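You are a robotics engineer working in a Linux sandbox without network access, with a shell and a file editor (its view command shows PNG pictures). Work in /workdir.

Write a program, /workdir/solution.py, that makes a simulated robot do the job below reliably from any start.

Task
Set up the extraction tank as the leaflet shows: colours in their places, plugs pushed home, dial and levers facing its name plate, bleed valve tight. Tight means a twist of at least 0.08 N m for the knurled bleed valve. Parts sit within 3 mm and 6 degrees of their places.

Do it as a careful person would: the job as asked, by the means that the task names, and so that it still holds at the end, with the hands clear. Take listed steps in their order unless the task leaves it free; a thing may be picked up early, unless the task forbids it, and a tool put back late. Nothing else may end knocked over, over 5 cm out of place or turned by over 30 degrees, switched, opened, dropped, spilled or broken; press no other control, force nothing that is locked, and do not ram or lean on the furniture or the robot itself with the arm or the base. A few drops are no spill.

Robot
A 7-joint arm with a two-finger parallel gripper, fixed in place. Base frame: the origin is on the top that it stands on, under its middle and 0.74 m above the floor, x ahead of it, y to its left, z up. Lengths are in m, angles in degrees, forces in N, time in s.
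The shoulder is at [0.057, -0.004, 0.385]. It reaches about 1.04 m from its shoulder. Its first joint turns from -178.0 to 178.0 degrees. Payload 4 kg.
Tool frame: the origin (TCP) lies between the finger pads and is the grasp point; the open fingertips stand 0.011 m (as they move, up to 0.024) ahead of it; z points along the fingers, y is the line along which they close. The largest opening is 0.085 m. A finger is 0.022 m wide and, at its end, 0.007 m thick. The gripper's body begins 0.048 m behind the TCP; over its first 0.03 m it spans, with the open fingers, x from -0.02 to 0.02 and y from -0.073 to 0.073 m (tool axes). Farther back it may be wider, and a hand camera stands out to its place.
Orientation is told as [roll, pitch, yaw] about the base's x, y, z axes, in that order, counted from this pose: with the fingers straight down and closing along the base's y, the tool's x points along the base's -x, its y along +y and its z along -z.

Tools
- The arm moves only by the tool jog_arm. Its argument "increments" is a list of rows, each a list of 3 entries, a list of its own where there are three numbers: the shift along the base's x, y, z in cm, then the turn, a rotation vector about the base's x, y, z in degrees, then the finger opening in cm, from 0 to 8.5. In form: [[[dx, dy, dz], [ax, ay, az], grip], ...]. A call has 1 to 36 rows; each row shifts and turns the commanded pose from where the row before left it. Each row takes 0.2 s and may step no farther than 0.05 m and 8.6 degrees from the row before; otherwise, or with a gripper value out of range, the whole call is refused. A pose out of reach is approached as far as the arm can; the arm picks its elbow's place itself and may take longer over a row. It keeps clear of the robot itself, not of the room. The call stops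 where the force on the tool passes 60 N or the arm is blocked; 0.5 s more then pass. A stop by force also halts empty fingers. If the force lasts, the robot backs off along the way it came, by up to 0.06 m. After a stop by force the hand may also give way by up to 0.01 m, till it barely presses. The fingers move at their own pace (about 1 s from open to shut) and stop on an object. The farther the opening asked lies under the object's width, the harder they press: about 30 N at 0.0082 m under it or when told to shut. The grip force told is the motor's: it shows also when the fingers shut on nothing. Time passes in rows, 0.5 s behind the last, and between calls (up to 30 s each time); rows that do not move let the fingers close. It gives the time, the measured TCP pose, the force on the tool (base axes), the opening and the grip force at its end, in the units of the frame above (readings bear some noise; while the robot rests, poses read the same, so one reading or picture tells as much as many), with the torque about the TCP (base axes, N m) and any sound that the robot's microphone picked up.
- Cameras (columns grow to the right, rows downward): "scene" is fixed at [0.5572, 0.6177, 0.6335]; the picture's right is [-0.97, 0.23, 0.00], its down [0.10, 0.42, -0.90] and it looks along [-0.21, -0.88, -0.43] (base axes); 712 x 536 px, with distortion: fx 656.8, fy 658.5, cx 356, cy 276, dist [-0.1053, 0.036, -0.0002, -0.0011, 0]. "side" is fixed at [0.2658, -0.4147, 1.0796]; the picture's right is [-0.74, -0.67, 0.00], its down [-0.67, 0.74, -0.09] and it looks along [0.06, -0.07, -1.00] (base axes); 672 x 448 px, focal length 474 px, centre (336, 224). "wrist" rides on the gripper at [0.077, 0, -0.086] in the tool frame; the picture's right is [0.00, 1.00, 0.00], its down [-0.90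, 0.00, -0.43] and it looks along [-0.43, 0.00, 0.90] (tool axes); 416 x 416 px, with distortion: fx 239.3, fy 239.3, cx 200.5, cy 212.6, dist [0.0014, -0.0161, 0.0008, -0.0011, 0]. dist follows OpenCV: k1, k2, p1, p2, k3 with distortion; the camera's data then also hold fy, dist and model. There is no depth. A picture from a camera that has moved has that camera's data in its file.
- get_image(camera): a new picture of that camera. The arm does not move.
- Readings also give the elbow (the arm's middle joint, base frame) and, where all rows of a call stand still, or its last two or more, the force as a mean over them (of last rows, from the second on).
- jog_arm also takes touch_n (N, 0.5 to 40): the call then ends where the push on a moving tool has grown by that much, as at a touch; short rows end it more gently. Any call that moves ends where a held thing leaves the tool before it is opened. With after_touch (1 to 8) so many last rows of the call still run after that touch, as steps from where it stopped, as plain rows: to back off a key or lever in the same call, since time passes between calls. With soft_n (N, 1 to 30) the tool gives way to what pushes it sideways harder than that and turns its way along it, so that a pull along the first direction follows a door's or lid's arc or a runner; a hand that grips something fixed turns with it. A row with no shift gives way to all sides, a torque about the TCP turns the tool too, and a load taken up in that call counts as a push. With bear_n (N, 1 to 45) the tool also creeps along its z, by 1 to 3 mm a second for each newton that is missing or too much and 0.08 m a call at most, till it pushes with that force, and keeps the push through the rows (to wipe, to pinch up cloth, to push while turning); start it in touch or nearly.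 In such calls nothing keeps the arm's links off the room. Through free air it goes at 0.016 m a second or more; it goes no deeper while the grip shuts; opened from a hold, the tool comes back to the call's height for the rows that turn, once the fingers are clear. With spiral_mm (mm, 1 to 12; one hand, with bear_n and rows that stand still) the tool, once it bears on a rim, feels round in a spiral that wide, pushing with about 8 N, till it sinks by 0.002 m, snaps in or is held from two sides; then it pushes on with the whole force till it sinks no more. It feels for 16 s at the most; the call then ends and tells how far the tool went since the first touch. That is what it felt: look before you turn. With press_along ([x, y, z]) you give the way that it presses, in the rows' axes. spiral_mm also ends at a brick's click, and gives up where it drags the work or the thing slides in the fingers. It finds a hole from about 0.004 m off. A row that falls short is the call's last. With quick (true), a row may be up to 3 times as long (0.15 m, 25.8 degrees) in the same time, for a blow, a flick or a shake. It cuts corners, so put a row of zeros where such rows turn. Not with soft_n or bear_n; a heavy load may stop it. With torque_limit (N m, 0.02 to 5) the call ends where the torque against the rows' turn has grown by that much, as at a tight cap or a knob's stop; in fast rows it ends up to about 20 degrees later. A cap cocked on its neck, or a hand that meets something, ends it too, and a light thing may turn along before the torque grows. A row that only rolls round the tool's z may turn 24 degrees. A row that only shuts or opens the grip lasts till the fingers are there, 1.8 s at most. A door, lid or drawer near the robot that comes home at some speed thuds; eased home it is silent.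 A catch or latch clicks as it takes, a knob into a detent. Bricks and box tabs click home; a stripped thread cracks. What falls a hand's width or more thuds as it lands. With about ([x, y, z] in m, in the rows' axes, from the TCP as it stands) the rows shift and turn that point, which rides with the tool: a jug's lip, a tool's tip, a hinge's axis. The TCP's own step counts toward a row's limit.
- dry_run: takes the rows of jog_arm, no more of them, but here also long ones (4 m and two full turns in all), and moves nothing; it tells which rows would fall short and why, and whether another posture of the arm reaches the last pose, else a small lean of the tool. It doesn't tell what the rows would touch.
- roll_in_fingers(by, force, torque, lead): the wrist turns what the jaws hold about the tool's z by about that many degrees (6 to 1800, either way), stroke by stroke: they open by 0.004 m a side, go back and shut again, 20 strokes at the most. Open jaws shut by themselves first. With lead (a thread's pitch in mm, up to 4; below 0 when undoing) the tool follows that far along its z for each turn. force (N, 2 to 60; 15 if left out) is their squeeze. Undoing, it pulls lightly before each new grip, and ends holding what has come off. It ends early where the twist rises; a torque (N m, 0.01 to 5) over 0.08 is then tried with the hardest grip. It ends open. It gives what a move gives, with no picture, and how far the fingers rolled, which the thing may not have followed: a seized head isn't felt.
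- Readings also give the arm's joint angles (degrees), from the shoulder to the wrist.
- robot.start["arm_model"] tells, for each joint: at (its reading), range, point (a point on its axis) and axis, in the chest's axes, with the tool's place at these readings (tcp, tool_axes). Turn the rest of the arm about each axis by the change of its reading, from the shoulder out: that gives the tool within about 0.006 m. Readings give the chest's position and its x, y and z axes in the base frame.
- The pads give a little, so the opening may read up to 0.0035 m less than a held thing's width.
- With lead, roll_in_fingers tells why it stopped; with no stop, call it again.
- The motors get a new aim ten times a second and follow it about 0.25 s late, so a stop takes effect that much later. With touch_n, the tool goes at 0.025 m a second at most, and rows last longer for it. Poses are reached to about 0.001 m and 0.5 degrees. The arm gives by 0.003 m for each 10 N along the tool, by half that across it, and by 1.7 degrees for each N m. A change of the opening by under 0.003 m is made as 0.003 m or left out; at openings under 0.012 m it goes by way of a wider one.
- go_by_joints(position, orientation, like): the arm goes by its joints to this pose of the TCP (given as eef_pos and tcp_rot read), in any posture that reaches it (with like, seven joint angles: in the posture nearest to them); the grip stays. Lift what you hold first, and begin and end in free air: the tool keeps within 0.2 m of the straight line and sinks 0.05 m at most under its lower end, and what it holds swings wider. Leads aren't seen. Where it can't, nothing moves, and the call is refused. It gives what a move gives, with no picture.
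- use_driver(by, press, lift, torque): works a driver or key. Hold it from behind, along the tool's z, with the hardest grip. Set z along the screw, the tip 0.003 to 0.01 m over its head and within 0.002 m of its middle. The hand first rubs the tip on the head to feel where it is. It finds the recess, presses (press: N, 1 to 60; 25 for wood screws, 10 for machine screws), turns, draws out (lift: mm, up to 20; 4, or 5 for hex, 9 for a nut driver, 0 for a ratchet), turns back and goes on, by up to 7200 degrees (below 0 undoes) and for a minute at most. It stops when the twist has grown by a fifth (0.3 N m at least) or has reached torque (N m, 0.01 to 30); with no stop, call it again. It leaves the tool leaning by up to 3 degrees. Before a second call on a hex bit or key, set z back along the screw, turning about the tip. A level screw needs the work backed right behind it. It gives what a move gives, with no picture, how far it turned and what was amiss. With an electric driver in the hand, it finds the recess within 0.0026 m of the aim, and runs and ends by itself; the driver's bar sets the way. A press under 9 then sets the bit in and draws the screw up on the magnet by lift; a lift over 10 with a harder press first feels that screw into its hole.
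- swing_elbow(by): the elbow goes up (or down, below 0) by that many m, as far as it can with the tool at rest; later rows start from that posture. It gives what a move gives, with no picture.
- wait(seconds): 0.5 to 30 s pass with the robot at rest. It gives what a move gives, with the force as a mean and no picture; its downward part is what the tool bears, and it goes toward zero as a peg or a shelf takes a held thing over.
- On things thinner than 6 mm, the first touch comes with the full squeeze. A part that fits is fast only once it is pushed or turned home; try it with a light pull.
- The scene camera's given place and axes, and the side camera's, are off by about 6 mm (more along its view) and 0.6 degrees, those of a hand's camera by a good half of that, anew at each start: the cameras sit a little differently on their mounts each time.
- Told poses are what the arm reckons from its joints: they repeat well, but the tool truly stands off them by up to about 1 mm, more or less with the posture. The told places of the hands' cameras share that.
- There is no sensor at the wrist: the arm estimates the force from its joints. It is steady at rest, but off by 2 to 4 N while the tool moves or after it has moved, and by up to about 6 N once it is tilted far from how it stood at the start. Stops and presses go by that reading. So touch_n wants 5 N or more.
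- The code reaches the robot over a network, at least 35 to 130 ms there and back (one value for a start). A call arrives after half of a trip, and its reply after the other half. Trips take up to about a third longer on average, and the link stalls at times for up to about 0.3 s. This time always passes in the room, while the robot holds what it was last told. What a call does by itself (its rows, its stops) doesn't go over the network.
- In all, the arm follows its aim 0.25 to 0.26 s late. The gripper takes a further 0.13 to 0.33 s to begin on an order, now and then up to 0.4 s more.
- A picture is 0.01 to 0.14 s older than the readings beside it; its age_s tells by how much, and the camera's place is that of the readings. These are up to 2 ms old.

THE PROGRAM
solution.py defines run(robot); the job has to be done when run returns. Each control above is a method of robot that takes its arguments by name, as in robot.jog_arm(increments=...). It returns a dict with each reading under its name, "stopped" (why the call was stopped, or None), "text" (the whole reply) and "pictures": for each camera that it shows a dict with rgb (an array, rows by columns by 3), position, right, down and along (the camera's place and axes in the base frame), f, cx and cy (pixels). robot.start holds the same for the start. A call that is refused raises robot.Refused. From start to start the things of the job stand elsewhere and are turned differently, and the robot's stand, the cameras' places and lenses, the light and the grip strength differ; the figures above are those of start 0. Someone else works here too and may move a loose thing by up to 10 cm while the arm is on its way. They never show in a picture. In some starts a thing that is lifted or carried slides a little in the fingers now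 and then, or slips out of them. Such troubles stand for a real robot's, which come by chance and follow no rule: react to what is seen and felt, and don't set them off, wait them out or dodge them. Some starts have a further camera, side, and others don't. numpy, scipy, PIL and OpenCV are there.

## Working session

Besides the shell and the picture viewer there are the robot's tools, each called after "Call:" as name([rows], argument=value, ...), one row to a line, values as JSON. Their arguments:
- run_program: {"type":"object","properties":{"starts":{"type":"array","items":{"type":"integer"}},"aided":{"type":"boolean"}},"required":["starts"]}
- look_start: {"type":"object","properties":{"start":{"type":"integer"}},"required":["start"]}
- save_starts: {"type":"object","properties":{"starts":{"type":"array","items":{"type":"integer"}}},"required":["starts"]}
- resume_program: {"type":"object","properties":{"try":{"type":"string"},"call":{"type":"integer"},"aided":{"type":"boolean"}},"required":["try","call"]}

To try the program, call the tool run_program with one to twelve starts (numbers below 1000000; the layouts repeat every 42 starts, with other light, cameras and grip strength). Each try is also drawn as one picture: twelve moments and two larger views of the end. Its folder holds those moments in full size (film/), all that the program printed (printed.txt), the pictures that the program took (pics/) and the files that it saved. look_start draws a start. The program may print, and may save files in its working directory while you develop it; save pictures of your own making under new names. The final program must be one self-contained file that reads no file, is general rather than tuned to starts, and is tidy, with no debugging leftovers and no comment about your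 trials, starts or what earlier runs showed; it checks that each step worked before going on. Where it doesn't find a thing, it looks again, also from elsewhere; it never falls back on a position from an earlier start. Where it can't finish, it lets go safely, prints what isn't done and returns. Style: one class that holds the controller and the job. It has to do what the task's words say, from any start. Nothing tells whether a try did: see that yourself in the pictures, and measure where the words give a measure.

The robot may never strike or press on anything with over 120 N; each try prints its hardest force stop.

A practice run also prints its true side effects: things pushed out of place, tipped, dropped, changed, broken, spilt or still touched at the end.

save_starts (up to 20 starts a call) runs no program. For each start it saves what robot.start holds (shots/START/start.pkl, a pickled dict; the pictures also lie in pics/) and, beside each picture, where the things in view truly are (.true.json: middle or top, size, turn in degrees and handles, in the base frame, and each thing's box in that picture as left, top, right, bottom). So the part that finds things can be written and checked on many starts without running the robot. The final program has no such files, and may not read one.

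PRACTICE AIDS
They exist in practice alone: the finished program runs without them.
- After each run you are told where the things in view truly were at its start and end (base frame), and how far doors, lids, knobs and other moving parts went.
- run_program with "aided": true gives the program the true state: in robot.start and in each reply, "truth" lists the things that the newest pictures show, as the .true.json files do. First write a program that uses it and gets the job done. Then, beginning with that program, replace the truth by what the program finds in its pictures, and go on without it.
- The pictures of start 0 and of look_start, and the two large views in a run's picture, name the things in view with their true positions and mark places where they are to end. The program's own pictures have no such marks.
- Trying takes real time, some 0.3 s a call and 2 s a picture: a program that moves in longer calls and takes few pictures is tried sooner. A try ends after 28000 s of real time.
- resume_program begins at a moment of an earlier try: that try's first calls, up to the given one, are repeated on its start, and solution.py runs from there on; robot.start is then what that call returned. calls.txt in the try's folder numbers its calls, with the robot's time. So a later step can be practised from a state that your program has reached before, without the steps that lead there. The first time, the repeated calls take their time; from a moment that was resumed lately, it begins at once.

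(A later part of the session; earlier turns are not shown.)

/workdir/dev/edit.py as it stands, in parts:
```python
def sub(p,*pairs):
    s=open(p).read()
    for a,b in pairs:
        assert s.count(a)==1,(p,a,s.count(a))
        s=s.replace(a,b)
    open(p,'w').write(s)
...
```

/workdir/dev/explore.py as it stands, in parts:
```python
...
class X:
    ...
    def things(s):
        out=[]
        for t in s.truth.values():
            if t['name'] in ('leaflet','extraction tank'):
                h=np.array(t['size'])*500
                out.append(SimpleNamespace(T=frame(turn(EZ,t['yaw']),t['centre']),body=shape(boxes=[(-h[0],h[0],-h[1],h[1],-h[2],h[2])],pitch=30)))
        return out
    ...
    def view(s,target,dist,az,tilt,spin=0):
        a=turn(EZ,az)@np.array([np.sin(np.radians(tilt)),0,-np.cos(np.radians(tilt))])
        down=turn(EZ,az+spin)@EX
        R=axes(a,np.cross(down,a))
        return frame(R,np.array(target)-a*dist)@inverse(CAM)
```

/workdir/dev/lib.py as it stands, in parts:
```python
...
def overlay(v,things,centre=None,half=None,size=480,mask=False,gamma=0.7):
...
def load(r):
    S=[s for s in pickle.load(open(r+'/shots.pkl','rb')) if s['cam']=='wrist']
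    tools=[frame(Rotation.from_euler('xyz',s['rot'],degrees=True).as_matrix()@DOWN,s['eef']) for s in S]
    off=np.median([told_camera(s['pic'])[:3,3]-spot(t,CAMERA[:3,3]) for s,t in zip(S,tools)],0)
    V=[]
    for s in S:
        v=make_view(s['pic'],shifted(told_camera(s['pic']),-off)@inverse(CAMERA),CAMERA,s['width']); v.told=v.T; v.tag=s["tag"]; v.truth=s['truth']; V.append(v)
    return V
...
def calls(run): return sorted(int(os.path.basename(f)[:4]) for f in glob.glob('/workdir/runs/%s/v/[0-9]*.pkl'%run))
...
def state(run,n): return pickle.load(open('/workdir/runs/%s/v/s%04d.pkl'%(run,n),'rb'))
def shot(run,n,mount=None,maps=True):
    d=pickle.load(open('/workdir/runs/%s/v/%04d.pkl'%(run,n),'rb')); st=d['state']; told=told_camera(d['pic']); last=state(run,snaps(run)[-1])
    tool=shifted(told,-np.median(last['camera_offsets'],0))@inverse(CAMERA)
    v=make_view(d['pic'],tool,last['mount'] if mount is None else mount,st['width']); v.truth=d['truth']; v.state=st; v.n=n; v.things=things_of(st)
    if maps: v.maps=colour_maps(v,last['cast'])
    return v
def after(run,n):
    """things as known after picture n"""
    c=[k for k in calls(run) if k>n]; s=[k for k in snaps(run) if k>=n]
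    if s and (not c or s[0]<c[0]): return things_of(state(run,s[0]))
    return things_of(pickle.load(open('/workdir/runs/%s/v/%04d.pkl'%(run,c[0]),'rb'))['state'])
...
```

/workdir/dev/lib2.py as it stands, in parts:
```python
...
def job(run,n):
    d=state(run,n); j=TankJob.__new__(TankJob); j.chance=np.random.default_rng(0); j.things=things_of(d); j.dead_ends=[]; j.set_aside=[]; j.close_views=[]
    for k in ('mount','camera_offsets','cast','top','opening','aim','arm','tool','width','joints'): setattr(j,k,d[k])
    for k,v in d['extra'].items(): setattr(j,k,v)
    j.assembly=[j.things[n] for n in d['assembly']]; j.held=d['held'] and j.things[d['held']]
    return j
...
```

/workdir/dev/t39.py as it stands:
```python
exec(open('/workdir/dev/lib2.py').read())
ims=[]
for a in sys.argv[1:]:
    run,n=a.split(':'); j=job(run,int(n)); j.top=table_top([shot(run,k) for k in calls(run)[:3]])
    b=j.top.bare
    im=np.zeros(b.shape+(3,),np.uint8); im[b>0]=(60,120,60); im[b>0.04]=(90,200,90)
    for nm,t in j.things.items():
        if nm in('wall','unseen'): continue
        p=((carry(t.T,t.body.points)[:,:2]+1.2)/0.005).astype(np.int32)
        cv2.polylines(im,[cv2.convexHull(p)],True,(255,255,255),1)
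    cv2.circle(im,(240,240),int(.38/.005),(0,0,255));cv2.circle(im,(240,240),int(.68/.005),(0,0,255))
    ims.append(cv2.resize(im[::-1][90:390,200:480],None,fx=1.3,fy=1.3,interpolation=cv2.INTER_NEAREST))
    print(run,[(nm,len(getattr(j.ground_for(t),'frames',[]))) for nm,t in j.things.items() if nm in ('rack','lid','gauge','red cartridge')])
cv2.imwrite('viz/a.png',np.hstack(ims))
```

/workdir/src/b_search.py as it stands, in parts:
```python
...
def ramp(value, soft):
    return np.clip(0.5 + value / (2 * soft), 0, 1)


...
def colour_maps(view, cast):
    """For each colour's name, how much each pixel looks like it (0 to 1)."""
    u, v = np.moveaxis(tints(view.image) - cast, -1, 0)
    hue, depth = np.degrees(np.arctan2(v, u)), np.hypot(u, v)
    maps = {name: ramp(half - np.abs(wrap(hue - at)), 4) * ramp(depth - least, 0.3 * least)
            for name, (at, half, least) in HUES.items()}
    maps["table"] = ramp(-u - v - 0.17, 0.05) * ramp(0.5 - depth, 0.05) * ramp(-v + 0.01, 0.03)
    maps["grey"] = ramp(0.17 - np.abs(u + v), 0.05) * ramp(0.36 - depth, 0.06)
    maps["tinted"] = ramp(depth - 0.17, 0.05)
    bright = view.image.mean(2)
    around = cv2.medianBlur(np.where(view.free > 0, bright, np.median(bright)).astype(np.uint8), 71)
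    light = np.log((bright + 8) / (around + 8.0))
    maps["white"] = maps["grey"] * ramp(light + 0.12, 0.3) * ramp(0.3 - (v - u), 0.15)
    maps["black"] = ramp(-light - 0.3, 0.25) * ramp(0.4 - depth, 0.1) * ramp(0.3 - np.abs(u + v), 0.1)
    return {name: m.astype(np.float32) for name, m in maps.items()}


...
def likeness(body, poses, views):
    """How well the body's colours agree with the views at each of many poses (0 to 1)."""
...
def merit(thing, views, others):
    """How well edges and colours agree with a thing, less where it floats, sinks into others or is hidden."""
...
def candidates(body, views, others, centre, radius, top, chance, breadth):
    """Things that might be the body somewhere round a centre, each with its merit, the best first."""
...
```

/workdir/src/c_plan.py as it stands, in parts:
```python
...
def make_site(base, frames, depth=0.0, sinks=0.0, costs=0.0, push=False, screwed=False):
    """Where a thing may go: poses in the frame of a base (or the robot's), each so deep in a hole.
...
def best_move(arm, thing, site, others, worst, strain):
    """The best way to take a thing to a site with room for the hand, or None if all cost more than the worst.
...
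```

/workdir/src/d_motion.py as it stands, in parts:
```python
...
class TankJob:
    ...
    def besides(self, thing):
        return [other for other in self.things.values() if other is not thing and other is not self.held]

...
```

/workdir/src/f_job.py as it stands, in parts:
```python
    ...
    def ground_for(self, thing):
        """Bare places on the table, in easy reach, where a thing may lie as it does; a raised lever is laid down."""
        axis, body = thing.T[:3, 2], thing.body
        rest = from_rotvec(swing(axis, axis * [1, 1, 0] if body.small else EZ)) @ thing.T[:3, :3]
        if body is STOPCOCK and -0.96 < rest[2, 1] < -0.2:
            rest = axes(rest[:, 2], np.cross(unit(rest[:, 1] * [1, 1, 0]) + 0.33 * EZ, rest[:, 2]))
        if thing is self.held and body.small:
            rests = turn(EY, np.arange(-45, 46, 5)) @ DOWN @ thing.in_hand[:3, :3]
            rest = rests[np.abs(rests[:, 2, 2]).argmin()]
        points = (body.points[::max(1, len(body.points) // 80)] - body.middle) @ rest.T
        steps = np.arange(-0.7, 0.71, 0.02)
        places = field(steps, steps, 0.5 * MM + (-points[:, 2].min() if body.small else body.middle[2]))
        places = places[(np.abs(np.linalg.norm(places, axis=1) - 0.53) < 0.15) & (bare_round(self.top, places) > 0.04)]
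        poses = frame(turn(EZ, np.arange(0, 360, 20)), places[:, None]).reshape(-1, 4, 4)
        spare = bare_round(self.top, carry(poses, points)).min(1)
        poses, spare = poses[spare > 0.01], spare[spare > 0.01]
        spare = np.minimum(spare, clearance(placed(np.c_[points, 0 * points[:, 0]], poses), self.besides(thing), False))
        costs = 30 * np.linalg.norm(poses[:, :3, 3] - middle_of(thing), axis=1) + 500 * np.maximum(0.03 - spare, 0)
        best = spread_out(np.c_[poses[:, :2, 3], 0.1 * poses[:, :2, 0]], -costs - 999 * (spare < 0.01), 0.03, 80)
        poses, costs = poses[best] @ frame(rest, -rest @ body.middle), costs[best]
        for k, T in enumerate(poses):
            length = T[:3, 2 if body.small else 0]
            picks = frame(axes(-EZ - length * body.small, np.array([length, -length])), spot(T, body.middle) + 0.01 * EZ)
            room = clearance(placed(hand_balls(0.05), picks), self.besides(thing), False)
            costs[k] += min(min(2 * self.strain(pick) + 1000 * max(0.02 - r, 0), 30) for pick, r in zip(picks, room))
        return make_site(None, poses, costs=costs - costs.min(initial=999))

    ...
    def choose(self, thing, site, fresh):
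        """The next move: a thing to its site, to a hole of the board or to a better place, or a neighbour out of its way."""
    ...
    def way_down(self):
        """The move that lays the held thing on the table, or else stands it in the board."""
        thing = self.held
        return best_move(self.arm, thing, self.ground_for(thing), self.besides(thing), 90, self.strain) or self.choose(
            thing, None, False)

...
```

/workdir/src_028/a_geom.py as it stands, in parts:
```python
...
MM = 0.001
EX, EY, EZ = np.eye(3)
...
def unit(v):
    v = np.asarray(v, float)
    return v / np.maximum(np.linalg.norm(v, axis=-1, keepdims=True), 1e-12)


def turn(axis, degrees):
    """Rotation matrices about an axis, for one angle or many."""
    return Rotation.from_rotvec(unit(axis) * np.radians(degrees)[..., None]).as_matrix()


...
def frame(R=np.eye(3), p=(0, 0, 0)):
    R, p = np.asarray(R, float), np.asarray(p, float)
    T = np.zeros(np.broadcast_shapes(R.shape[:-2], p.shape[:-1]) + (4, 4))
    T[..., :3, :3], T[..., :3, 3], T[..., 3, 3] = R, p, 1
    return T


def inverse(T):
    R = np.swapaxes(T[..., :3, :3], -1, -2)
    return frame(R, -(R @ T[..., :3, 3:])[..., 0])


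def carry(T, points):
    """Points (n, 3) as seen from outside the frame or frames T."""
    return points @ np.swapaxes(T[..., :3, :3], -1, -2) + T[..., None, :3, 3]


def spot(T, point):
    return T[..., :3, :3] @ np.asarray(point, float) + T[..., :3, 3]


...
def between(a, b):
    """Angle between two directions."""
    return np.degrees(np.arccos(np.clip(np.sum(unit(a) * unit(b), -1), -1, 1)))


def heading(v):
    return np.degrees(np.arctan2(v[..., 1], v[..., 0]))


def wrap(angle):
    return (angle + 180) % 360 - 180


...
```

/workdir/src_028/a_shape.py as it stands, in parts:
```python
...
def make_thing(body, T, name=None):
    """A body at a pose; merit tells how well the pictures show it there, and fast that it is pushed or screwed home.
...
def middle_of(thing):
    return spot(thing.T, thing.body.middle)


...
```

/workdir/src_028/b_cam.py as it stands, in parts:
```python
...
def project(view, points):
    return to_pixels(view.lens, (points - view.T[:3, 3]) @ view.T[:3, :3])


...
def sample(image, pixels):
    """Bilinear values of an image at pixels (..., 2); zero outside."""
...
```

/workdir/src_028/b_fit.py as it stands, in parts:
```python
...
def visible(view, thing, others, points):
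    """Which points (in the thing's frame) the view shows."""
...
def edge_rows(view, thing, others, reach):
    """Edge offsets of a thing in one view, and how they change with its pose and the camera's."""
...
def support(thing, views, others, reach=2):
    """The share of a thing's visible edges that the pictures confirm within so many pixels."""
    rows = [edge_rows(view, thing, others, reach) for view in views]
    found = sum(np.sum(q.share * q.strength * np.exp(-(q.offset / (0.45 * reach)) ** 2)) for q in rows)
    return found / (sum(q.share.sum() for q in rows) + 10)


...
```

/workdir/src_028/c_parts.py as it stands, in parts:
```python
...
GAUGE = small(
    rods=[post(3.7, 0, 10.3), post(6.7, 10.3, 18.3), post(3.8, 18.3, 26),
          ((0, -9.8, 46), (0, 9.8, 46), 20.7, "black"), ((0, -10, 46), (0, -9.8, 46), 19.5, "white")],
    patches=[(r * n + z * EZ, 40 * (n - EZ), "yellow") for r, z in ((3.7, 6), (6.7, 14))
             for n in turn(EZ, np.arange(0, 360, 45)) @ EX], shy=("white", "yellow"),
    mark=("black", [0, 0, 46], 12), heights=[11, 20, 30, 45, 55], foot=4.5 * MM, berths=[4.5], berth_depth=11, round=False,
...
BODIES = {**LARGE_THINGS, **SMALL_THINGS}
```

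View /workdir/viz/a.png

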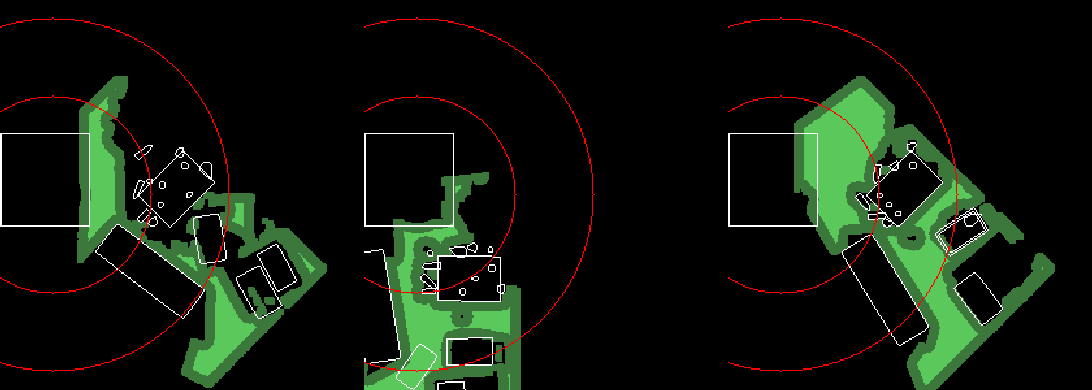

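```bash
cd /workdir && python - <<'E'
exec(open('dev/edit.py').read())
sub('src/b_search.py',('''    maps["grey"] = ramp(0.17''','''    red, green, blue = np.moveaxis(view.image, -1, 0)
    maps["table"] = np.maximum(maps["table"], (green > 252) & (blue > red) & (np.abs(red - 227) < 23))
    maps["grey"] = ramp(0.17'''),('''    """For each colour's name, how much each pixel looks like it (0 to 1)."""''','''    """For each colour's name, how much each pixel looks like it (0 to 1); the table may be overexposed."""'''))
sub('src/f_job.py',('''        return make_site(None, poses, costs=costs - costs.min(initial=999))''','''        return make_site(None, poses, costs=costs - costs.min()) if len(poses) else None'''),('''        thing = self.held
        return best_move(self.arm, thing, self.ground_for(thing), self.besides(thing), 90, self.strain) or self.choose(
            thing, None, False)''','''        thing, ground = self.held, self.ground_for(self.held)
        return ground and best_move(self.arm, thing, ground, self.besides(thing), 90, self.strain) or self.choose(
            thing, None, False)'''))
E
python dev/t39.py 030_start74:29 030_start80:127; grep -v "^    " runs/030_start80/log.txt | sed -n '1,/install red tube/p' | grep -v "confirm.*True [01].[019]" | cut -c1-150 | head -70
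```

```text
030_start74 [('lid', 25), ('rack', 54), ('red cartridge', 80), ('gauge', 80)]
030_start80 [('lid', 80), ('rack', 80), ('red cartridge', 80), ('gauge', 80)]
  search 7 leaflet 3 True 1.25 
  search 7 board 3 True 1.10 err [ 0.  -3.3 -0. ] tilt 0/0 yaw 135.0/135.0
  mount [ 3.3  1.3 -1.2] [-0.11, -0.12, 0.02] 6 err [ 0.7  0.  -0. ] tilt 0/0 yaw 135.0/135.0
  search 19 leaflet 3 True 1.21 
  search 19 tank 3 True 1.20 err [ 1.9  0.2 -0. ] tilt 0/0 yaw -146.3/-146.0
  search 19 lid 3 True 1.21 err [ 4.4 -1.1 -3.3] tilt 1/0 yaw -52.7/-53.0
  search 19 rack 3 True 1.27 err [2.2 0.2 2.1] tilt 0/0 yaw 66.2/66.0
  search 19 red cartridge 6 True 1.01 err [-0.8  0.  -1. ] tilt 88/88 yaw -138.6/-140.0
  search 19 yellow cartridge 6 True 0.94 err [-0.7  1.  -1. ] tilt 88/88 yaw 173.5/172.0
  search 19 blue cartridge 6 True 1.02 err [-0.3  0.1 -0.2] tilt 89/88 yaw -82.4/-81.0
  search 19 gauge 6 True 1.01 err [ 176.  -146.5    9.5] tilt 83/0 yaw -72.0/135.0
  search 19 valve 6 True 1.19 err [ 0.2  0.7 -0.8] tilt 3/0 yaw 136.2/135.0
  search 19 red tube 6 True 1.10 err [ 0.3 -0.5  0. ] tilt 1/0 yaw 134.4/135.0
  search 19 yellow tube 6 True 1.08 err [-0.4  0.1 -0.2] tilt 2/0 yaw 134.3/135.0
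  search 19 blue tube 6 True 1.07 err [-0.4  0.2  0. ] tilt 2/0 yaw 133.5/135.0
  search 19 stopcock 1 6 True 1.14 err [ 0.2 -0.3  0.1] tilt 90/90 yaw -109.2/-107.0
  search 19 stopcock 2 6 True 0.99 err [ 0.6  1.3 -0.2] tilt 91/90 yaw -93.3/-88.0
  search 19 stopcock 3 6 True 0.86 err [0.5 1.1 2.4] tilt 91/90 yaw 137.6/133.0
SNAP 19 locate tank cpu 129
  search 23 gauge 2 False  
  confirm 23 gauge 2 False 0.43 err [ 176.  -146.5    9.5] tilt 83/0 yaw -72.0/135.0
  search 23 gauge 2 False  
SNAP 25 install rack cpu 151
SNAP 25 locate rack cpu 151
  confirm 29 rack 2 True 1.25 err [0.8 0.3 0.8] tilt 0/0 yaw 66.0/66.0
 choose none
SNAP 29 shove cpu 152
  touch_up rack [-0.7 -0. ] sup 0.79 err [0.1 0.3 0.8] tilt 0/0 yaw 66.0/66.0
 HUNT rack
  search 44 rack 3 True 1.26 err [ 0.5 -0.7  0.5] tilt 0/0 yaw 40.4/40.0
  search 44 rack 3 False  
SNAP 44 locate rack cpu 164
 shove True
SNAP 48 locate rack cpu 164
  confirm 52 rack 2 True 1.27 err [ 0.2 -0.4  0.4] tilt 0/0 yaw 40.3/40.0
 choose none
SNAP 52 shove cpu 166
  touch_up rack [-0.4  0.5] sup 0.72 err [-0.2  0.2  0.4] tilt 0/0 yaw 40.4/40.0
 HUNT rack
  search 67 rack 3 True 1.22 err [0.4 0.3 0.7] tilt 0/0 yaw 18.0/18.0
  search 67 rack 3 False  
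SNAP 67 locate rack cpu 177
 shove True
SNAP 71 locate rack cpu 177
  confirm 75 rack 2 True 1.23 err [-0.1  0.3  0.2] tilt 0/0 yaw 18.0/18.0
 choose rack  -> ground cost 9.5 w32.0 pick25 place25 cam+ tip [ 1.3  0.  14.3]
  confirm 77 rack 3 True 1.24 err [-0.1  0.1  0.2] tilt 0/0 yaw 18.0/18.0
  grip 82 79 err [0.2 0.1 0.5] tilt 0/0 yaw 17.9/18.0
 take True
  load 89 0.87 slid [0. 0. 0.] [0. 0. 0.] err [ 0.2 -0.1  0.1] tilt 0/0 yaw 97.9/98.0
SNAP 89 lower cpu 183
  goal [ 581.2 -308.8   36.4]
  peck -0.2
 put True
SNAP 96 locate rack cpu 183
 choose rack  -> tank cost 10.8 w32.0 pick0 place0 cam- tip [ 4.  -0.  23.5]
  grip 107 143 err [0.3 0.2 0.2] tilt 0/0 yaw 97.9/98.0
 take True
  touch_up tank [ 0.7 -1.4] sup 0.64 err [ 0.7 -0.6 -0. ] tilt 0/0 yaw -146.5/-146.0
  load 115 0.91 slid [0. 0. 0.] [0. 0. 0.] err [-0.3  0.2  0. ] tilt 0/0 yaw 33.8/34.0
SNAP 115 lower cpu 187
  goal [ 700.2 -138.5   57.7]
  peck 0.4
 put True
SNAP 122 locate rack cpu 187
  touch_up tank [-0.2  0.7] sup 0.59 err [ 0.6  0.  -0. ] tilt 0/0 yaw -146.4/-146.0
  search 127 gauge 2 False  
  confirm 127 gauge 2 False 0.37 err [ 176.  -146.5    9.5] tilt 83/0 yaw -72.0/135.0
  search 127 gauge 2 False  
  touch_up tank [-0.   0.1] sup 0.59 err [ 0.6  0.1 -0. ] tilt 0/0 yaw -146.4/-146.0
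```

View /workdir/viz/a.png

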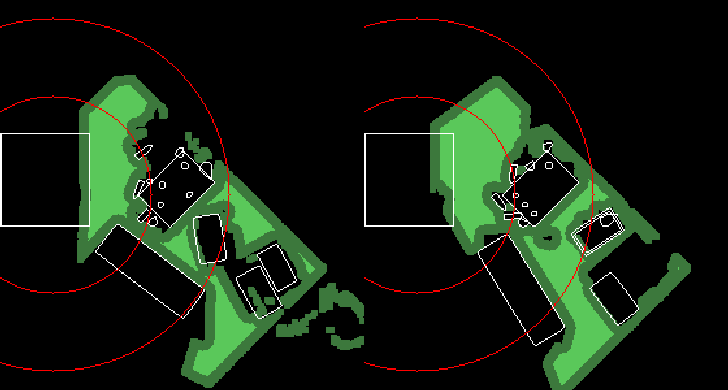

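```bash
cd /workdir && cat > /tmp/a.py <<'E'
exec(open('/workdir/dev/lib2.py').read())
run='030_start80'; j=job(run,19); V=[shot(run,n) for n in calls(run)[3:9]]
g=j.things['gauge']; others=j.besides(g)
print('phantom',middle_of(g),merit(g,V,others),support(g,V,others),likeness(g.body,g.T[None],V),[round(len(edge_rows(v,g,others,2).offset)) for v in V])
t=time.time()
for b in (5,16):
  C=candidates(GAUGE,V,[o for o in others],j.things['board'].T[:3,3],0.3,j.top,j.chance,b)
  print([(middle_of(c).round(3).tolist(),round(c.merit,2),round(between(c.T[:3,2],EZ))) for c in C[:6]],time.time()-t)
real=[c for c in C if np.linalg.norm(middle_of(c)-middle_of(g))>0.1][0]
print('real',middle_of(real),merit(real,V,others),support(real,V,others),likeness(g.body,real.T[None],V),[round(len(edge_rows(v,real,others,2).offset)) for v in V])
cv2.imwrite('viz/a.png',np.vstack([np.hstack([overlay(v,[x],middle_of(x),50,220) for v in V]) for x in (g,real)]))
E
python /tmp/a.py
```

```text
phantom [ 0.742  -0.0895  0.0525] 0.9717048786561023 0.6961917065064441 [0.4592] [104, 0, 0, 0, 0, 0]
[([0.566, 0.056, 0.043], np.float64(0.9), 2), ([0.291, -0.169, 0.054], np.float64(0.63), 120), ([0.303, -0.166, 0.035], np.float64(0.52), 25), ([0.743, -0.108, 0.032], np.float64(0.47), 25), ([0.625, -0.151, 0.029], np.float64(0.47), 41), ([0.575, 0.064, 0.037], np.float64(0.41), 24)] 5.308593988418579
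[([0.566, 0.058, 0.043], np.float64(1.0), 1), ([0.566, 0.057, 0.043], np.float64(0.9), 1), ([0.721, -0.101, 0.043], np.float64(0.73), 26), ([0.726, -0.09, 0.056], np.float64(0.66), 81), ([0.575, 0.069, 0.042], np.float64(0.57), 26), ([0.729, -0.106, 0.028], np.float64(0.57), 22)] 16.668764114379883
real [0.5665 0.0575 0.0431] 0.9968815042408139 0.7074002816112668 [0.4825] [234, 217, 226, 121, 186, 177]
```

View /workdir/viz/a.png

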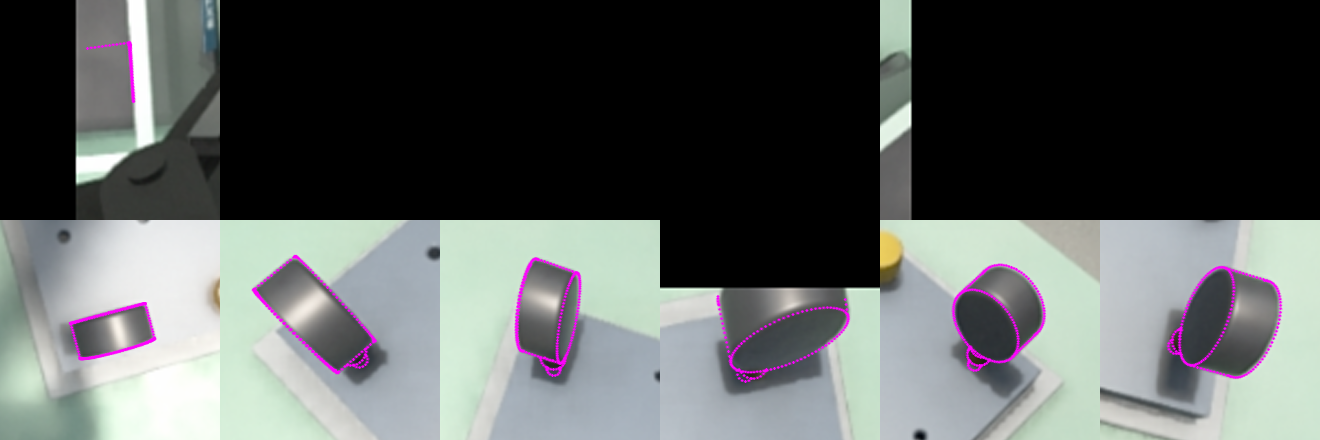

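```bash
cd /workdir && grep -H "confirm.*False" runs/029*/log.txt runs/030*/log.txt | sed 's/runs\///; s/\/log.txt://' | cut -c1-130 | awk '{k=$1" "$4" "$5; if(k!=p)print; p=k}' | head -70
```

```text
029_start64  confirm 188 tank 2 False 0.53 err [-26.2   8.8   0. ] tilt 0/0 yaw -142.8/-153.0
029_start65  confirm 219 gauge 2 False 0.15 err [ 71.2 -27.    4.5] tilt 95/90 yaw -66.2/-64.0
029_start66  confirm 526 gauge 2 False 0.11 err [-101.5   55.2    6.1] tilt 45/79 yaw -99.8/-168.0
029_start68  confirm 253 lid 2 False 0.39 err [8.4 9.2 3.1] tilt 1/0 yaw 141.6/141.0
029_start70  confirm 23 gauge 2 False 0.22 err [384.7  10.   62.6] tilt 126/90 yaw -6.3/-152.0
030_start75  confirm 761 blue cartridge 2 False 0.56 err [2.5 3.9 1.5] tilt 0/6 yaw -50.1/15.0
030_start80  confirm 23 gauge 2 False 0.43 err [ 176.  -146.5    9.5] tilt 83/0 yaw -72.0/135.0
030_start81  confirm 704 blue cartridge 2 False 0.57 err [-0.5 -0.9  1.7] tilt 0/7 yaw -145.0/-82.0
```

```bash
cd /workdir && grep -v "^    " runs/030_start47/log.txt | sed -n '/install gauge/,/install valve/p' | cut -c1-150 | head -80
```

```text
SNAP 233 install gauge cpu 224
SNAP 233 locate gauge cpu 224
  search 237 gauge 2 False  
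  confirm 237 gauge 2 True 0.97 err [0.  0.2 0.9] tilt 90/87 yaw 28.4/28.0
  touch_up board [ 0.3 -0.9] sup 0.39 err [-0.5 -0.3 -0.1] tilt 0/0 yaw 135.2/135.0
 choose gauge  -> ground cost 31.2 w41.4 pick12 place12 cam- tip [-0.   1.5 46. ]
  search 239 gauge 3 False  
  confirm 239 gauge 3 True 0.93 err [-0.1  0.1  0.9] tilt 90/87 yaw 28.1/28.0
  grip 244 128 err [-0.8 -0.   0.7] tilt 90/87 yaw 28.1/28.0
 take True
  load 250 0.72 slid [0. 0. 0.] [0. 0. 0.] err [-0.3  0.2  0.8] tilt 90/87 yaw 48.6/48.0
SNAP 250 lower cpu 244
  goal [493.6 215.2  38.7]
  peck -0.6
 put True
SNAP 257 locate gauge cpu 244
  search 261 gauge 2 True 0.69 err [-1.4 -2.   2.3] tilt 85/90 yaw 42.3/48.0
  confirm 261 gauge 2 True 0.69 err [-1.4 -2.   2.5] tilt 85/90 yaw 42.3/48.0
 choose gauge  -> lid cost 26.2 w41.4 pick46 place40 cam- tip [ 0.   0.5 37.5]
  search 264 gauge 3 False  
  confirm 264 gauge 3 True 0.66 err [-1.  -1.6  1.5] tilt 86/90 yaw 44.0/48.0
  grip 269 132 err [ 0.3 -0.   1.1] tilt 86/90 yaw 44.0/48.0
 take True
  touch_up lid [0.7 0.2] sup 0.66 err [0.3 0.2 0. ] tilt 0/0 yaw 45.0/45.0
  load 278 0.84 slid [0. 0. 0.] [0. 0. 0.] err [-0.   1.   1.2] tilt 0/6 yaw 45.0/52.0
  touch_up lid [0.1 0.1] sup 0.67 err [0.3 0.3 0. ] tilt 0/0 yaw 44.9/45.0
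SNAP 278 lower cpu 258
  goal [ 657.4 -165.8  140. ]
  peck 10.3
  load 283 0.84 slid [0. 0. 0.] [0. 0. 0.] err [0.2 1.4 1.5] tilt 0/6 yaw 44.8/51.0
  peck 3.3
  load 296 0.49 slid [-5.1 -0.  -4.9] [-0.6  0.5 -1.2] err [ 2.5 -0.1  0.3] tilt 2/6 yaw 46.6/45.0
  load 297 0.61 slid [0. 0. 0.] [0. 0. 0.] err [ 2.5 -0.2  0.2] tilt 2/6 yaw 46.6/45.0
 put False
SNAP 297 locate lid cpu 260
  confirm 303 lid 2 True 1.21 err [ 0.2 -0.1  0. ] tilt 0/0 yaw 44.9/45.0
 choose gauge  -> lid cost 9.6 w41.4 pick1 place41 cam- tip [ 0.2  1.7 31. ]
  touch_up lid [0.7 0.4] sup 0.65 err [0.9 0.3 0. ] tilt 0/0 yaw 44.9/45.0
  load 310 0.61 slid [0. 0. 0.] [0. 0. 0.] err [ 2.2 -0.  -0.2] tilt 0/8 yaw 44.7/44.0
  touch_up lid [-0.3 -0.2] sup 0.67 err [0.6 0.1 0. ] tilt 0/0 yaw 44.9/45.0
SNAP 310 lower cpu 262
  goal [ 656.3 -166.2  132.7]
  peck 10.2
  load 315 0.60 slid [0. 0. 0.] [0. 0. 0.] err [2.9 0.6 0.5] tilt 0/8 yaw 44.7/44.0
  peck 9.9
  peck 9.9
  peck 10.3
  peck 10.3
  peck 10.1
  peck 10.2
  load 340 0.62 slid [0. 0. 0.] [0. 0. 0.] err [ 2.2 -0.2 -0.1] tilt 0/9 yaw 44.9/44.0
  peck 9.6
  peck 2.4
  load 357 0.34 slid [0. 0. 0.] [0. 0. 0.] err [ 4.3 -0.  -9.4] tilt 1/7 yaw 44.6/42.0
  peck 7.5
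  peck 7.5
  peck 7.7
  peck 6.8
  peck 7.7
  peck -0.4
 HUNT gauge
  search 398 gauge 3 True 0.90 err [-0.3  0.6 -0.1] tilt 3/0 yaw 7.7/9.0
  touch_up tank [-0.   0.8] sup 0.62 err [0.3 0.8 0. ] tilt 0/0 yaw 44.9/45.0
SNAP 398 locate gauge cpu 273
  search 403 gauge 2 False  
  confirm 403 gauge 2 True 0.80 err [-0.1  0.1  0.2] tilt 2/0 yaw 9.1/9.0
SNAP 403 locate gauge cpu 280
  search 407 gauge 2 True 0.87 err [-0.   1.1 -1.1] tilt 2/0 yaw -169.3/9.0
  confirm 407 gauge 2 True 0.87 err [-0.   1.1 -1.1] tilt 2/0 yaw -169.3/9.0
  touch_up lid [ 0.2 -0.2] sup 0.63 err [-0.2  0.6  0. ] tilt 0/0 yaw 44.7/45.0
 sits_at gauge False 0.87 err [-0.   1.1 -1.1] tilt 2/0 yaw -169.3/9.0 yaw off 146.0
 choose gauge  -> lid cost 4.9 w19.8 pick2 place0 cam- tip [-0.  0. 44.]
  search 409 gauge 3 False  
  confirm 409 gauge 3 True 0.89 err [-0.   0.9 -0.9] tilt 2/0 yaw -170.7/9.0
  grip 414 34 err [-0.3  0.7 -0.7] tilt 2/1 yaw -170.7/9.0
 take True
  touch_up lid [-0.1  0.1] sup 0.67 err [-0.3  0.8  0. ] tilt 0/0 yaw 44.7/45.0
  load 422 0.58 slid [0.6 0.5 3.6] [ 0.6  0.3 -0.7] err [-0.9  1.  -0.1] tilt 1/0 yaw 45.5/-135.0
  touch_up lid [0.3 0.1] sup 0.64 err [-0.   0.9  0. ] tilt 0/0 yaw 44.6/45.0
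SNAP 422 lower cpu 296
```

```bash
cd /workdir && cat > /tmp/a.py <<'E'
exec(open('/workdir/dev/lib2.py').read())
run='030_start47'; c=[n for n in calls(run) if 392<=n<=450]; print(c)
g=job(run,403).things['gauge']
ims=[]
for n in c[:12]:
    v=shot(run,n); im=overlay(v,[],middle_of(g),60,220); cv2.putText(im,str(n),(3,15),0,0.5,(0,0,255)); ims.append(im)
while len(ims)<12: ims.append(ims[0]*0)
cv2.imwrite('viz/a.png',np.vstack([np.hstack(ims[:6]),np.hstack(ims[6:])]))
E
python /tmp/a.py;  grep -v "^    " runs/030_start47/log.txt | sed -n '/SNAP 422 lower/,/install valve/p' | cut -c1-150 | head -30
```

```text
[394, 396, 398, 401, 403, 405, 407, 409, 414, 419, 422, 435, 437, 439, 441, 443, 448]
SNAP 422 lower cpu 296
  goal [ 668.7 -177.8  157.2]
  peck 0.9
 put True
SNAP 433 locate gauge cpu 296
  confirm 437 gauge 2 True 0.67 err [0.3 0.2 0.8] tilt 1/0 yaw 45.0/-136.0
  touch_up lid [ 0.4 -0.3] sup 0.64 err [-0.7  0.5  0. ] tilt 0/0 yaw 44.9/45.0
 sits_at gauge True 0.66 err [0.4 0.3 0.2] tilt 0/0 yaw 44.6/-136.0 yaw off -0.3
SNAP 437 install valve cpu 297
```

View /workdir/viz/a.png

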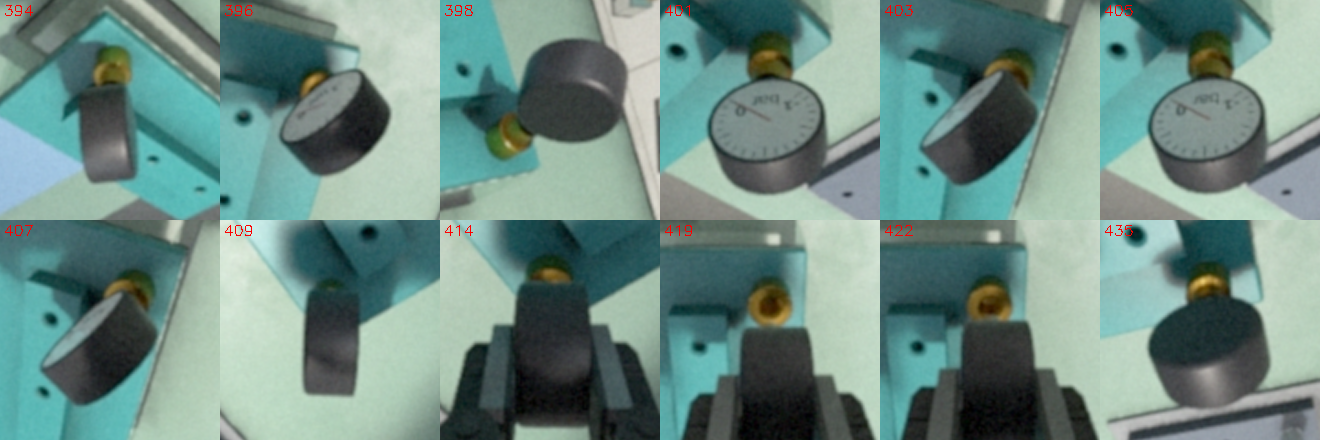

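```bash
cd /workdir && cat > dev/t41.py <<'E'
exec(open('/workdir/dev/lib2.py').read())
import re
out=[]
for r in sorted(glob.glob('runs/02[6-9]*')+glob.glob('runs/030*')):
    run=os.path.basename(r)
    try: log=open(r+'/log.txt').read()
    except: continue
    C=calls(run); seen=set()
    for m in re.finditer(r'(confirm|search) (\d+) gauge (\d) True (\S+) err \[(.*?)\] tilt (\d+)/(\d+) yaw (\S+)/(\S+)',log):
        n,k=int(m[2]),int(m[3]); err=np.linalg.norm([float(x) for x in m[5].split()]); dy=abs(wrap(float(m[8])-float(m[9])))
        if err>4 or n in seen or (20<dy<160): continue
        seen.add(n)
        try: g=after(run,n)['gauge']
        except Exception as e: continue
        if abs(wrap(heading(g.T[:3,0])-float(m[8])))>3: continue
        T=g.T@frame(turn(EZ,180*(dy>90)))
        for q in [c for c in C if c<=n][-k:]:
            v=shot(run,q); v.things.pop('gauge',None); v.others=[(nm,t.T) for nm,t in v.things.items() if nm!=v.state['held']]
            out.append((run,n,q,T,dy>90,dict(image=v.image.astype(np.float16),lens=v.lens,T=v.T,free=v.free,others=v.others)))
pickle.dump(out,open('/tmp/gauges.pkl','wb')); print(len(out),sum(o[4] for o in out),sorted({(o[0],o[1]) for o in out if o[4]}))
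E
OMP_NUM_THREADS=1 python dev/t41.py; cat src/a_shape.py | sed -n 1,187p | grep -n "def " 
```

```text
726 15 [('026_start13', 258), ('026_start13', 271), ('026_start13', 273), ('030_start47', 407), ('030_start47', 409), ('030_start47', 437)]
4:def box_lines(b):
11:def across(axis):
16:def stations(a, b, pitch):
22:def field(xs, ys, zs):
26:def post(r, z0, z1, colour=None, x=0, y=0):
30:def rim_lines(x, y, z):
34:def skin_of(boxes, rods, pitch):
56:def shape(boxes=(), rods=(), holes=(), lines=(), glass=(), patches=(), pitch=1.5, **facts):
86:def make_thing(body, T, name=None):
95:def middle_of(thing):
99:def stands(thing):
103:def blocked(body, points, eye, skin=0.3 * MM):
124:def outline(body, eye):
138:def distance_to(body, points, hollow=False):
155:def apart(thing, other):
160:def finger_reach(width):
165:def hand_blocks(width):
```

```bash
cd /workdir && cat > dev/t42.py <<'E'
exec(open('/workdir/dev/lib2.py').read())
D=pickle.load(open('/tmp/gauges.pkl','rb'))
ring=turn(EY,np.arange(0,360,6))@EX
def feats(g,v,others):
    eye=spot(inverse(g.T),v.T[:3,3])-0.046*EZ; side=np.sign(eye[1]); face=abs(unit(eye)[1])
    grey=np.log(v.image.mean(2)+8)
    def shade(P):
        P=P*MM+0.046*EZ; ok=visible(v,g,others,P); return np.where(ok,sample(grey,project(v,carry(g.T,P))),np.nan)
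    disc=np.array([shade(r*ring+side*10.2*EY) for r in np.arange(3,17,1.)])
    rim=np.array([shade(r*ring+side*10.2*EY) for r in np.arange(18,23,0.5)])
    case=np.array([shade(21*ring+y*EY) for y in (-6,-3,0,3,6)])
    n=np.mean(~np.isnan(disc))
    if n<0.3 or face<0.15: return None
    d=np.nanmedian(disc)
    import warnings; warnings.simplefilter('ignore')
    rimmin=np.nanmin(rim,0)
    marks=np.nanpercentile(d-disc,97)
    return side,face,n,d-np.nanpercentile(case,25),np.nanpercentile(d-rimmin,25),np.nanmedian(d-rimmin),marks,np.nanmedian(disc)-np.nanmedian(case)
R=[]
for run,n,q,T,flip,d in D:
    v=SimpleNamespace(**d); v.image=v.image.astype(np.float32); g=make_thing(GAUGE,T)
    others=[make_thing(BODIES[nm],t) for nm,t in v.others if nm in BODIES]
    f=feats(g,v,others)
    if f: R.append((run,q,f))
pickle.dump(R,open('/tmp/gf.pkl','wb'))
F=np.array([r[2] for r in R])
for lo,hi in((0.15,0.3),(0.3,0.5),(0.5,0.8),(0.8,1.01)):
  for s in (-1,1):
    X=F[(F[:,0]==s)&(F[:,1]>=lo)&(F[:,1]<hi)]
    print('dial' if s<0 else 'back',lo,len(X),*[np.nanpercentile(X[:,k],[0,5,50,95,100]).round(2) for k in (3,4,5,6)]) if len(X) else 0
E
OMP_NUM_THREADS=1 python dev/t42.py 2>&1 | tail -12
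```

```text
dial 0.15 38 [0.78 0.83 1.11 1.63 1.66] [-0.11 -0.03  0.46  0.66  0.74] [0.11 0.29 0.71 0.91 1.03] [0.15 0.15 0.34 0.76 0.85]
back 0.15 70 [-0.34 -0.14  0.3   0.73  0.95] [-0.76 -0.53 -0.23  0.02  0.09] [-0.3  -0.15  0.06  0.3   0.39] [0.08 0.11 0.18 0.24 0.3 ]
dial 0.3 70 [0.61 0.63 1.09 1.61 1.91] [0.28 0.49 0.89 1.22 1.4 ] [0.6  0.73 1.1  1.39 1.47] [0.15 0.2  0.27 0.5  0.75]
back 0.3 38 [-0.54 -0.51 -0.19  0.77  1.3 ] [-1.02 -0.57 -0.19 -0.05 -0.  ] [-0.31 -0.1  -0.    0.21  0.27] [0.04 0.06 0.12 0.31 0.58]
dial 0.5 38 [0.46 0.47 1.26 1.73 2.32] [0.37 0.61 0.92 1.28 1.3 ] [0.78 0.83 1.14 1.39 1.48] [0.18 0.25 0.35 0.44 0.53]
back 0.5 139 [-0.81 -0.68  0.65  0.94  1.36] [-0.96 -0.33 -0.05  0.1   0.24] [-0.22 -0.09  0.04  0.23  0.6 ] [0.02 0.03 0.07 0.24 0.85]
dial 0.8 15 [0.66 0.66 1.16 1.64 1.66] [0.48 0.49 1.09 1.44 1.58] [0.59 0.68 1.24 1.55 1.74] [0.06 0.13 0.36 0.41 0.41]
back 0.8 211 [-0.57 -0.13  0.52  1.09  1.37] [-0.73 -0.34  0.25  0.8   0.95] [-0.35 -0.09  0.41  0.98  1.23] [0.04 0.08 0.23 1.01 1.44]
```

```bash
cd /workdir && cat > /tmp/a.py <<'E'
exec(open('/workdir/dev/lib2.py').read())
D={(d[0],d[2]):d for d in pickle.load(open('/tmp/gauges.pkl','rb'))}; R=pickle.load(open('/tmp/gf.pkl','rb'))
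B=sorted([r for r in R if r[2][0]>0],key=lambda r:-r[2][4]); A=sorted([r for r in R if r[2][0]<0 and r[2][1]>0.3],key=lambda r:r[2][4])
ims=[]
for run,q,f in B[0:96:4]+A[:8]:
    d=D[run,q]; v=SimpleNamespace(**d[5]); v.image=v.image.astype(np.float32)
    im=overlay(v,[],spot(d[3],[0,0,.046]),45,160); cv2.putText(im,'%s %d %.2f'%(run.replace('start',''),q,f[4]),(2,12),0,0.4,(0,0,255)); ims.append(im)
cv2.imwrite('viz/a.png',np.vstack([np.hstack(ims[k:k+8]) for k in range(0,32,8)]))
E
python /tmp/a.py
```

```text
(no output)
```

View /workdir/viz/a.png

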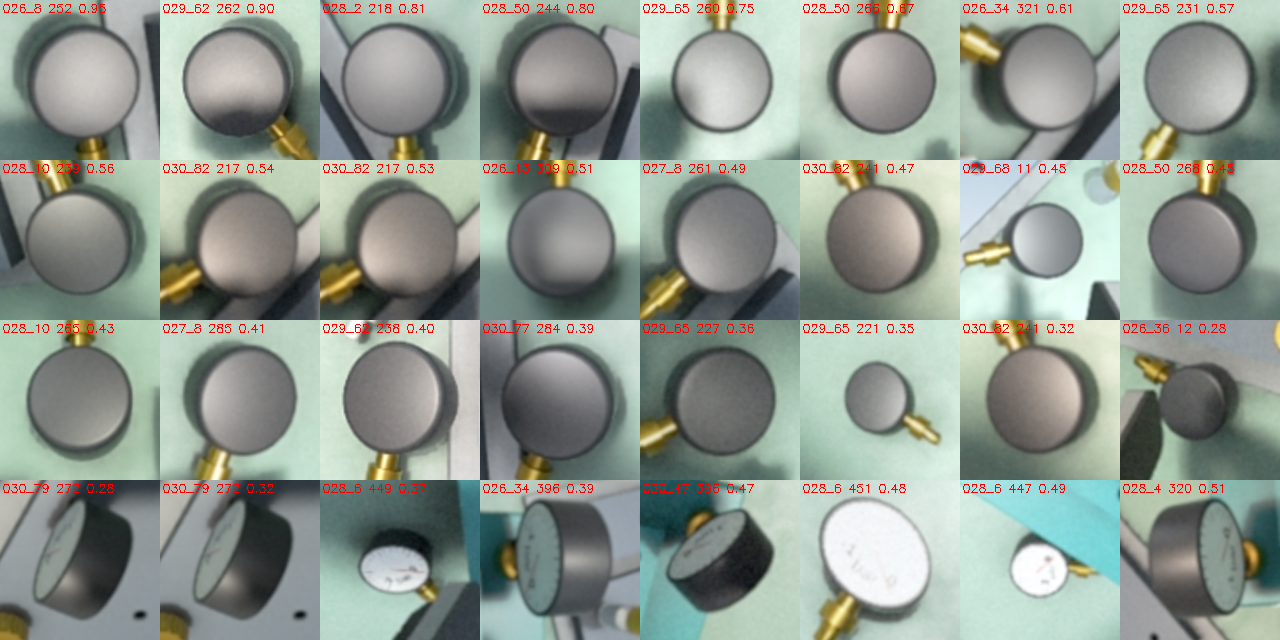

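```bash
cd /workdir && cat > dev/t42.py <<'E'
exec(open('/workdir/dev/lib2.py').read())
import warnings; warnings.simplefilter('ignore')
D=pickle.load(open('/tmp/gauges.pkl','rb'))
ring=turn(EY,np.arange(0,360,6))@EX
steps=np.arange(-18,18.1,0.5); X,Z=np.meshgrid(steps,steps)
def feats(g,v,others):
    eye=spot(inverse(g.T),v.T[:3,3])-0.046*EZ; side=np.sign(eye[1]); face=abs(unit(eye)[1])
    grey=np.log(v.image[...,1]+8)
    P=np.stack([X,0*X+side*10,Z+46],-1).reshape(-1,3)*MM
    ok=(visible(v,g,others,P+side*0.5*MM*EY).reshape(X.shape))&(np.hypot(X,Z)<15)
    if ok.sum()<1000 or face<0.15: return None
    disc=sample(grey,project(v,carry(g.T,P))).reshape(X.shape).astype(np.float32)
    from scipy.ndimage import median_filter
    hp=(disc-median_filter(disc,13))
    h=hp[ok]
    lo,hi=np.percentile(h,[3,97])
    return (side,face,np.linalg.norm(eye),-lo-hi,-np.mean(h**3)/np.mean(h**2)**1.5,-lo,hi),np.where(ok,hp,0)
R=[];H=[]
for run,n,q,T,flip,d in D:
    v=SimpleNamespace(**d); v.image=v.image.astype(np.float32); g=make_thing(GAUGE,T)
    others=[make_thing(BODIES[nm],t) for nm,t in v.others if nm in BODIES]
    f=feats(g,v,others)
    if f: R.append((run,q,f[0])); H.append(f[1])
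pickle.dump((R,H),open('/tmp/gf.pkl','wb'))
F=np.array([r[2] for r in R]); H=np.array(H)
M=H[(F[:,0]<0)&(F[:,1]>0.4)].mean(0)
c=np.array([np.sum(h*M)/np.sqrt(np.sum(h*h)*np.sum(M*M*(h!=0))) for h in H]); F=np.c_[F,c]
cv2.imwrite('viz/a.png',cv2.resize(np.clip(200+M*900,0,255).astype(np.uint8)[::-1],None,fx=6,fy=6))
for lo,hi in((0.15,0.3),(0.3,0.5),(0.5,0.8),(0.8,1.01)):
  for s in (-1,1):
    Y=F[(F[:,0]==s)&(F[:,1]>=lo)&(F[:,1]<hi)]
    print('dial' if s<0 else 'back',lo,len(Y),*[np.nanpercentile(Y[:,k],[0,5,50,95,100]).round(2) for k in (3,4,7)]) if len(Y) else 0
E
OMP_NUM_THREADS=1 python dev/t42.py 2>&1 | tail -12
```

```text
dial 0.15 38 [-0.01 -0.    0.03  0.05  0.08] [-0.45 -0.04  1.41  2.9   3.68] [-0.03 -0.02  0.27  0.69  0.74]
back 0.15 70 [-0.01 -0.01 -0.    0.01  0.03] [-5.78 -2.8  -0.23  0.59  2.37] [-0.2  -0.16 -0.01  0.11  0.17]
dial 0.3 70 [0.02 0.05 0.11 0.2  0.22] [1.04 1.89 2.96 3.63 3.79] [0.26 0.38 0.85 0.93 0.94]
back 0.3 38 [-0.   -0.    0.    0.02  0.03] [-0.25 -0.11  0.27  0.82  2.94] [-0.12 -0.1  -0.    0.1   0.17]
dial 0.5 38 [0.07 0.11 0.16 0.23 0.36] [2.41 2.62 2.95 3.5  3.53] [0.32 0.61 0.81 0.92 0.94]
back 0.5 139 [-0.01 -0.    0.    0.02  0.03] [-4.97 -0.27  0.31  0.97  3.97] [-0.23 -0.09  0.01  0.14  0.22]
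dial 0.8 15 [0.04 0.08 0.23 0.28 0.28] [2.48 2.54 3.15 3.66 3.7 ] [0.54 0.62 0.82 0.87 0.87]
back 0.8 210 [-0.03 -0.01 -0.    0.04  0.09] [-2.62 -1.46 -0.07  2.5   4.49] [-0.29 -0.21 -0.04  0.09  0.14]
```

View /workdir/viz/a.png

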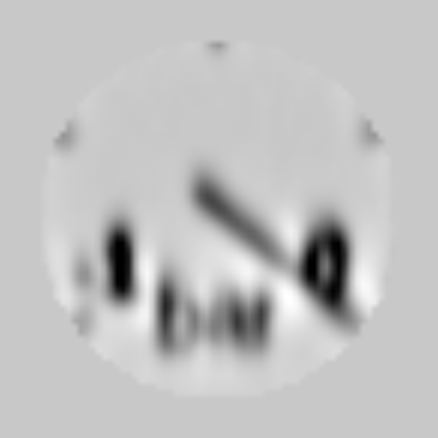

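```bash
cd /workdir && sed -n 1,30p src/a_geom.py && cat src/b_cam.py | sed -n 1,54p && sed -n 14,25p src/a_shape.py
```

```text
"""Sets up the extraction tank as its leaflet shows.

Every part is found in the hand camera's pictures by fitting a model of it, is moved with a
grasp that is checked for reach and room, and is looked at again after each move.
Lengths are in metres and angles in degrees, except in the tables of shapes (millimetres).
"""
from contextlib import suppress
from functools import lru_cache
from types import SimpleNamespace

import cv2
import numpy as np
from scipy.spatial import ConvexHull
from scipy.spatial.transform import Rotation

MM = 0.001
EX, EY, EZ = np.eye(3)
DOWN = np.diag([-1.0, 1.0, -1.0])


# ---------------------------------------------------------------- frames

def unit(v):
    v = np.asarray(v, float)
    return v / np.maximum(np.linalg.norm(v, axis=-1, keepdims=True), 1e-12)


def turn(axis, degrees):
    """Rotation matrices about an axis, for one angle or many."""
    return Rotation.from_rotvec(unit(axis) * np.radians(degrees)[..., None]).as_matrix()

# ---------------------------------------------------------------- pictures

CAMERA = frame(axes([-0.4301, 0, 0.9027], EY), [0.077, 0, -0.087])
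HUES = {"red": (-8, 20, 0.33), "orange": (-55, 16, 0.42), "yellow": (-87, 15, 0.4),
        "blue": (140, 16, 0.52), "teal": (180, 14, 0.36)}


def lens_of(picture):
    return SimpleNamespace(
        f=np.array([picture["f"], picture.get("fy", picture["f"])], float),
        centre=np.array([picture["cx"], picture["cy"]], float) - 0.5,
        dist=np.array(picture.get("dist", np.zeros(5)), float),
        size=np.array(picture["rgb"].shape[1::-1]))


def told_camera(picture):
    R = axes(picture["along"], picture["right"])
    return frame(R, picture["position"])


def to_pixels(lens, local):
    """Pixels of points given in the camera's frame; points out of its cone land far outside."""
    z = np.maximum(local[..., 2], 1e-4)
    x, y = local[..., 0] / z, local[..., 1] / z
    r2 = np.minimum(x * x + y * y, 2.0)
    k1, k2, p1, p2, k3 = lens.dist
    gain = 1 + r2 * (k1 + r2 * (k2 + r2 * k3))
    xy, near = x * y, r2 < 2.0
    u = x * gain + near * (2 * p1 * xy + p2 * (r2 + 2 * x * x))
    v = y * gain + near * (p1 * (r2 + 2 * y * y) + 2 * p2 * xy)
    return np.stack([u, v], -1) * lens.f + lens.centre


def project(view, points):
    return to_pixels(view.lens, (points - view.T[:3, 3]) @ view.T[:3, :3])


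def rays(view, pixels):
    K = np.diag([*view.lens.f, 1.0])
    K[:2, 2] = view.lens.centre
    flat = cv2.undistortPoints(np.asarray(pixels, float).reshape(-1, 1, 2), K, view.lens.dist)[:, 0]
    return unit(np.c_[flat, np.ones(len(flat))]) @ view.T[:3, :3].T


def sample(image, pixels):
    """Bilinear values of an image at pixels (..., 2); zero outside."""
    flat = np.clip(pixels, -9, 9999).reshape(-1, 2).astype(np.float32)
    grid = np.concatenate([flat, np.zeros((-len(flat) % 1024, 2), np.float32)]).reshape(-1, 1024, 2)
    if not len(flat):
        return np.zeros(pixels.shape[:-1] + image.shape[2:], image.dtype)
    values = cv2.remap(image, grid, None, cv2.INTER_LINEAR)
    return values.reshape((-1,) + image.shape[2:])[:len(flat)].reshape(pixels.shape[:-1] + image.shape[2:])



def stations(a, b, pitch):
    a, b = np.asarray(a, float), np.asarray(b, float)
    n = max(1, round(np.linalg.norm(b - a) / pitch))
    return a + (np.arange(n)[:, None] + 0.5) / n * (b - a)


def field(xs, ys, zs):
    return np.stack(np.meshgrid(xs, ys, zs), -1).reshape(-1, 3)
```

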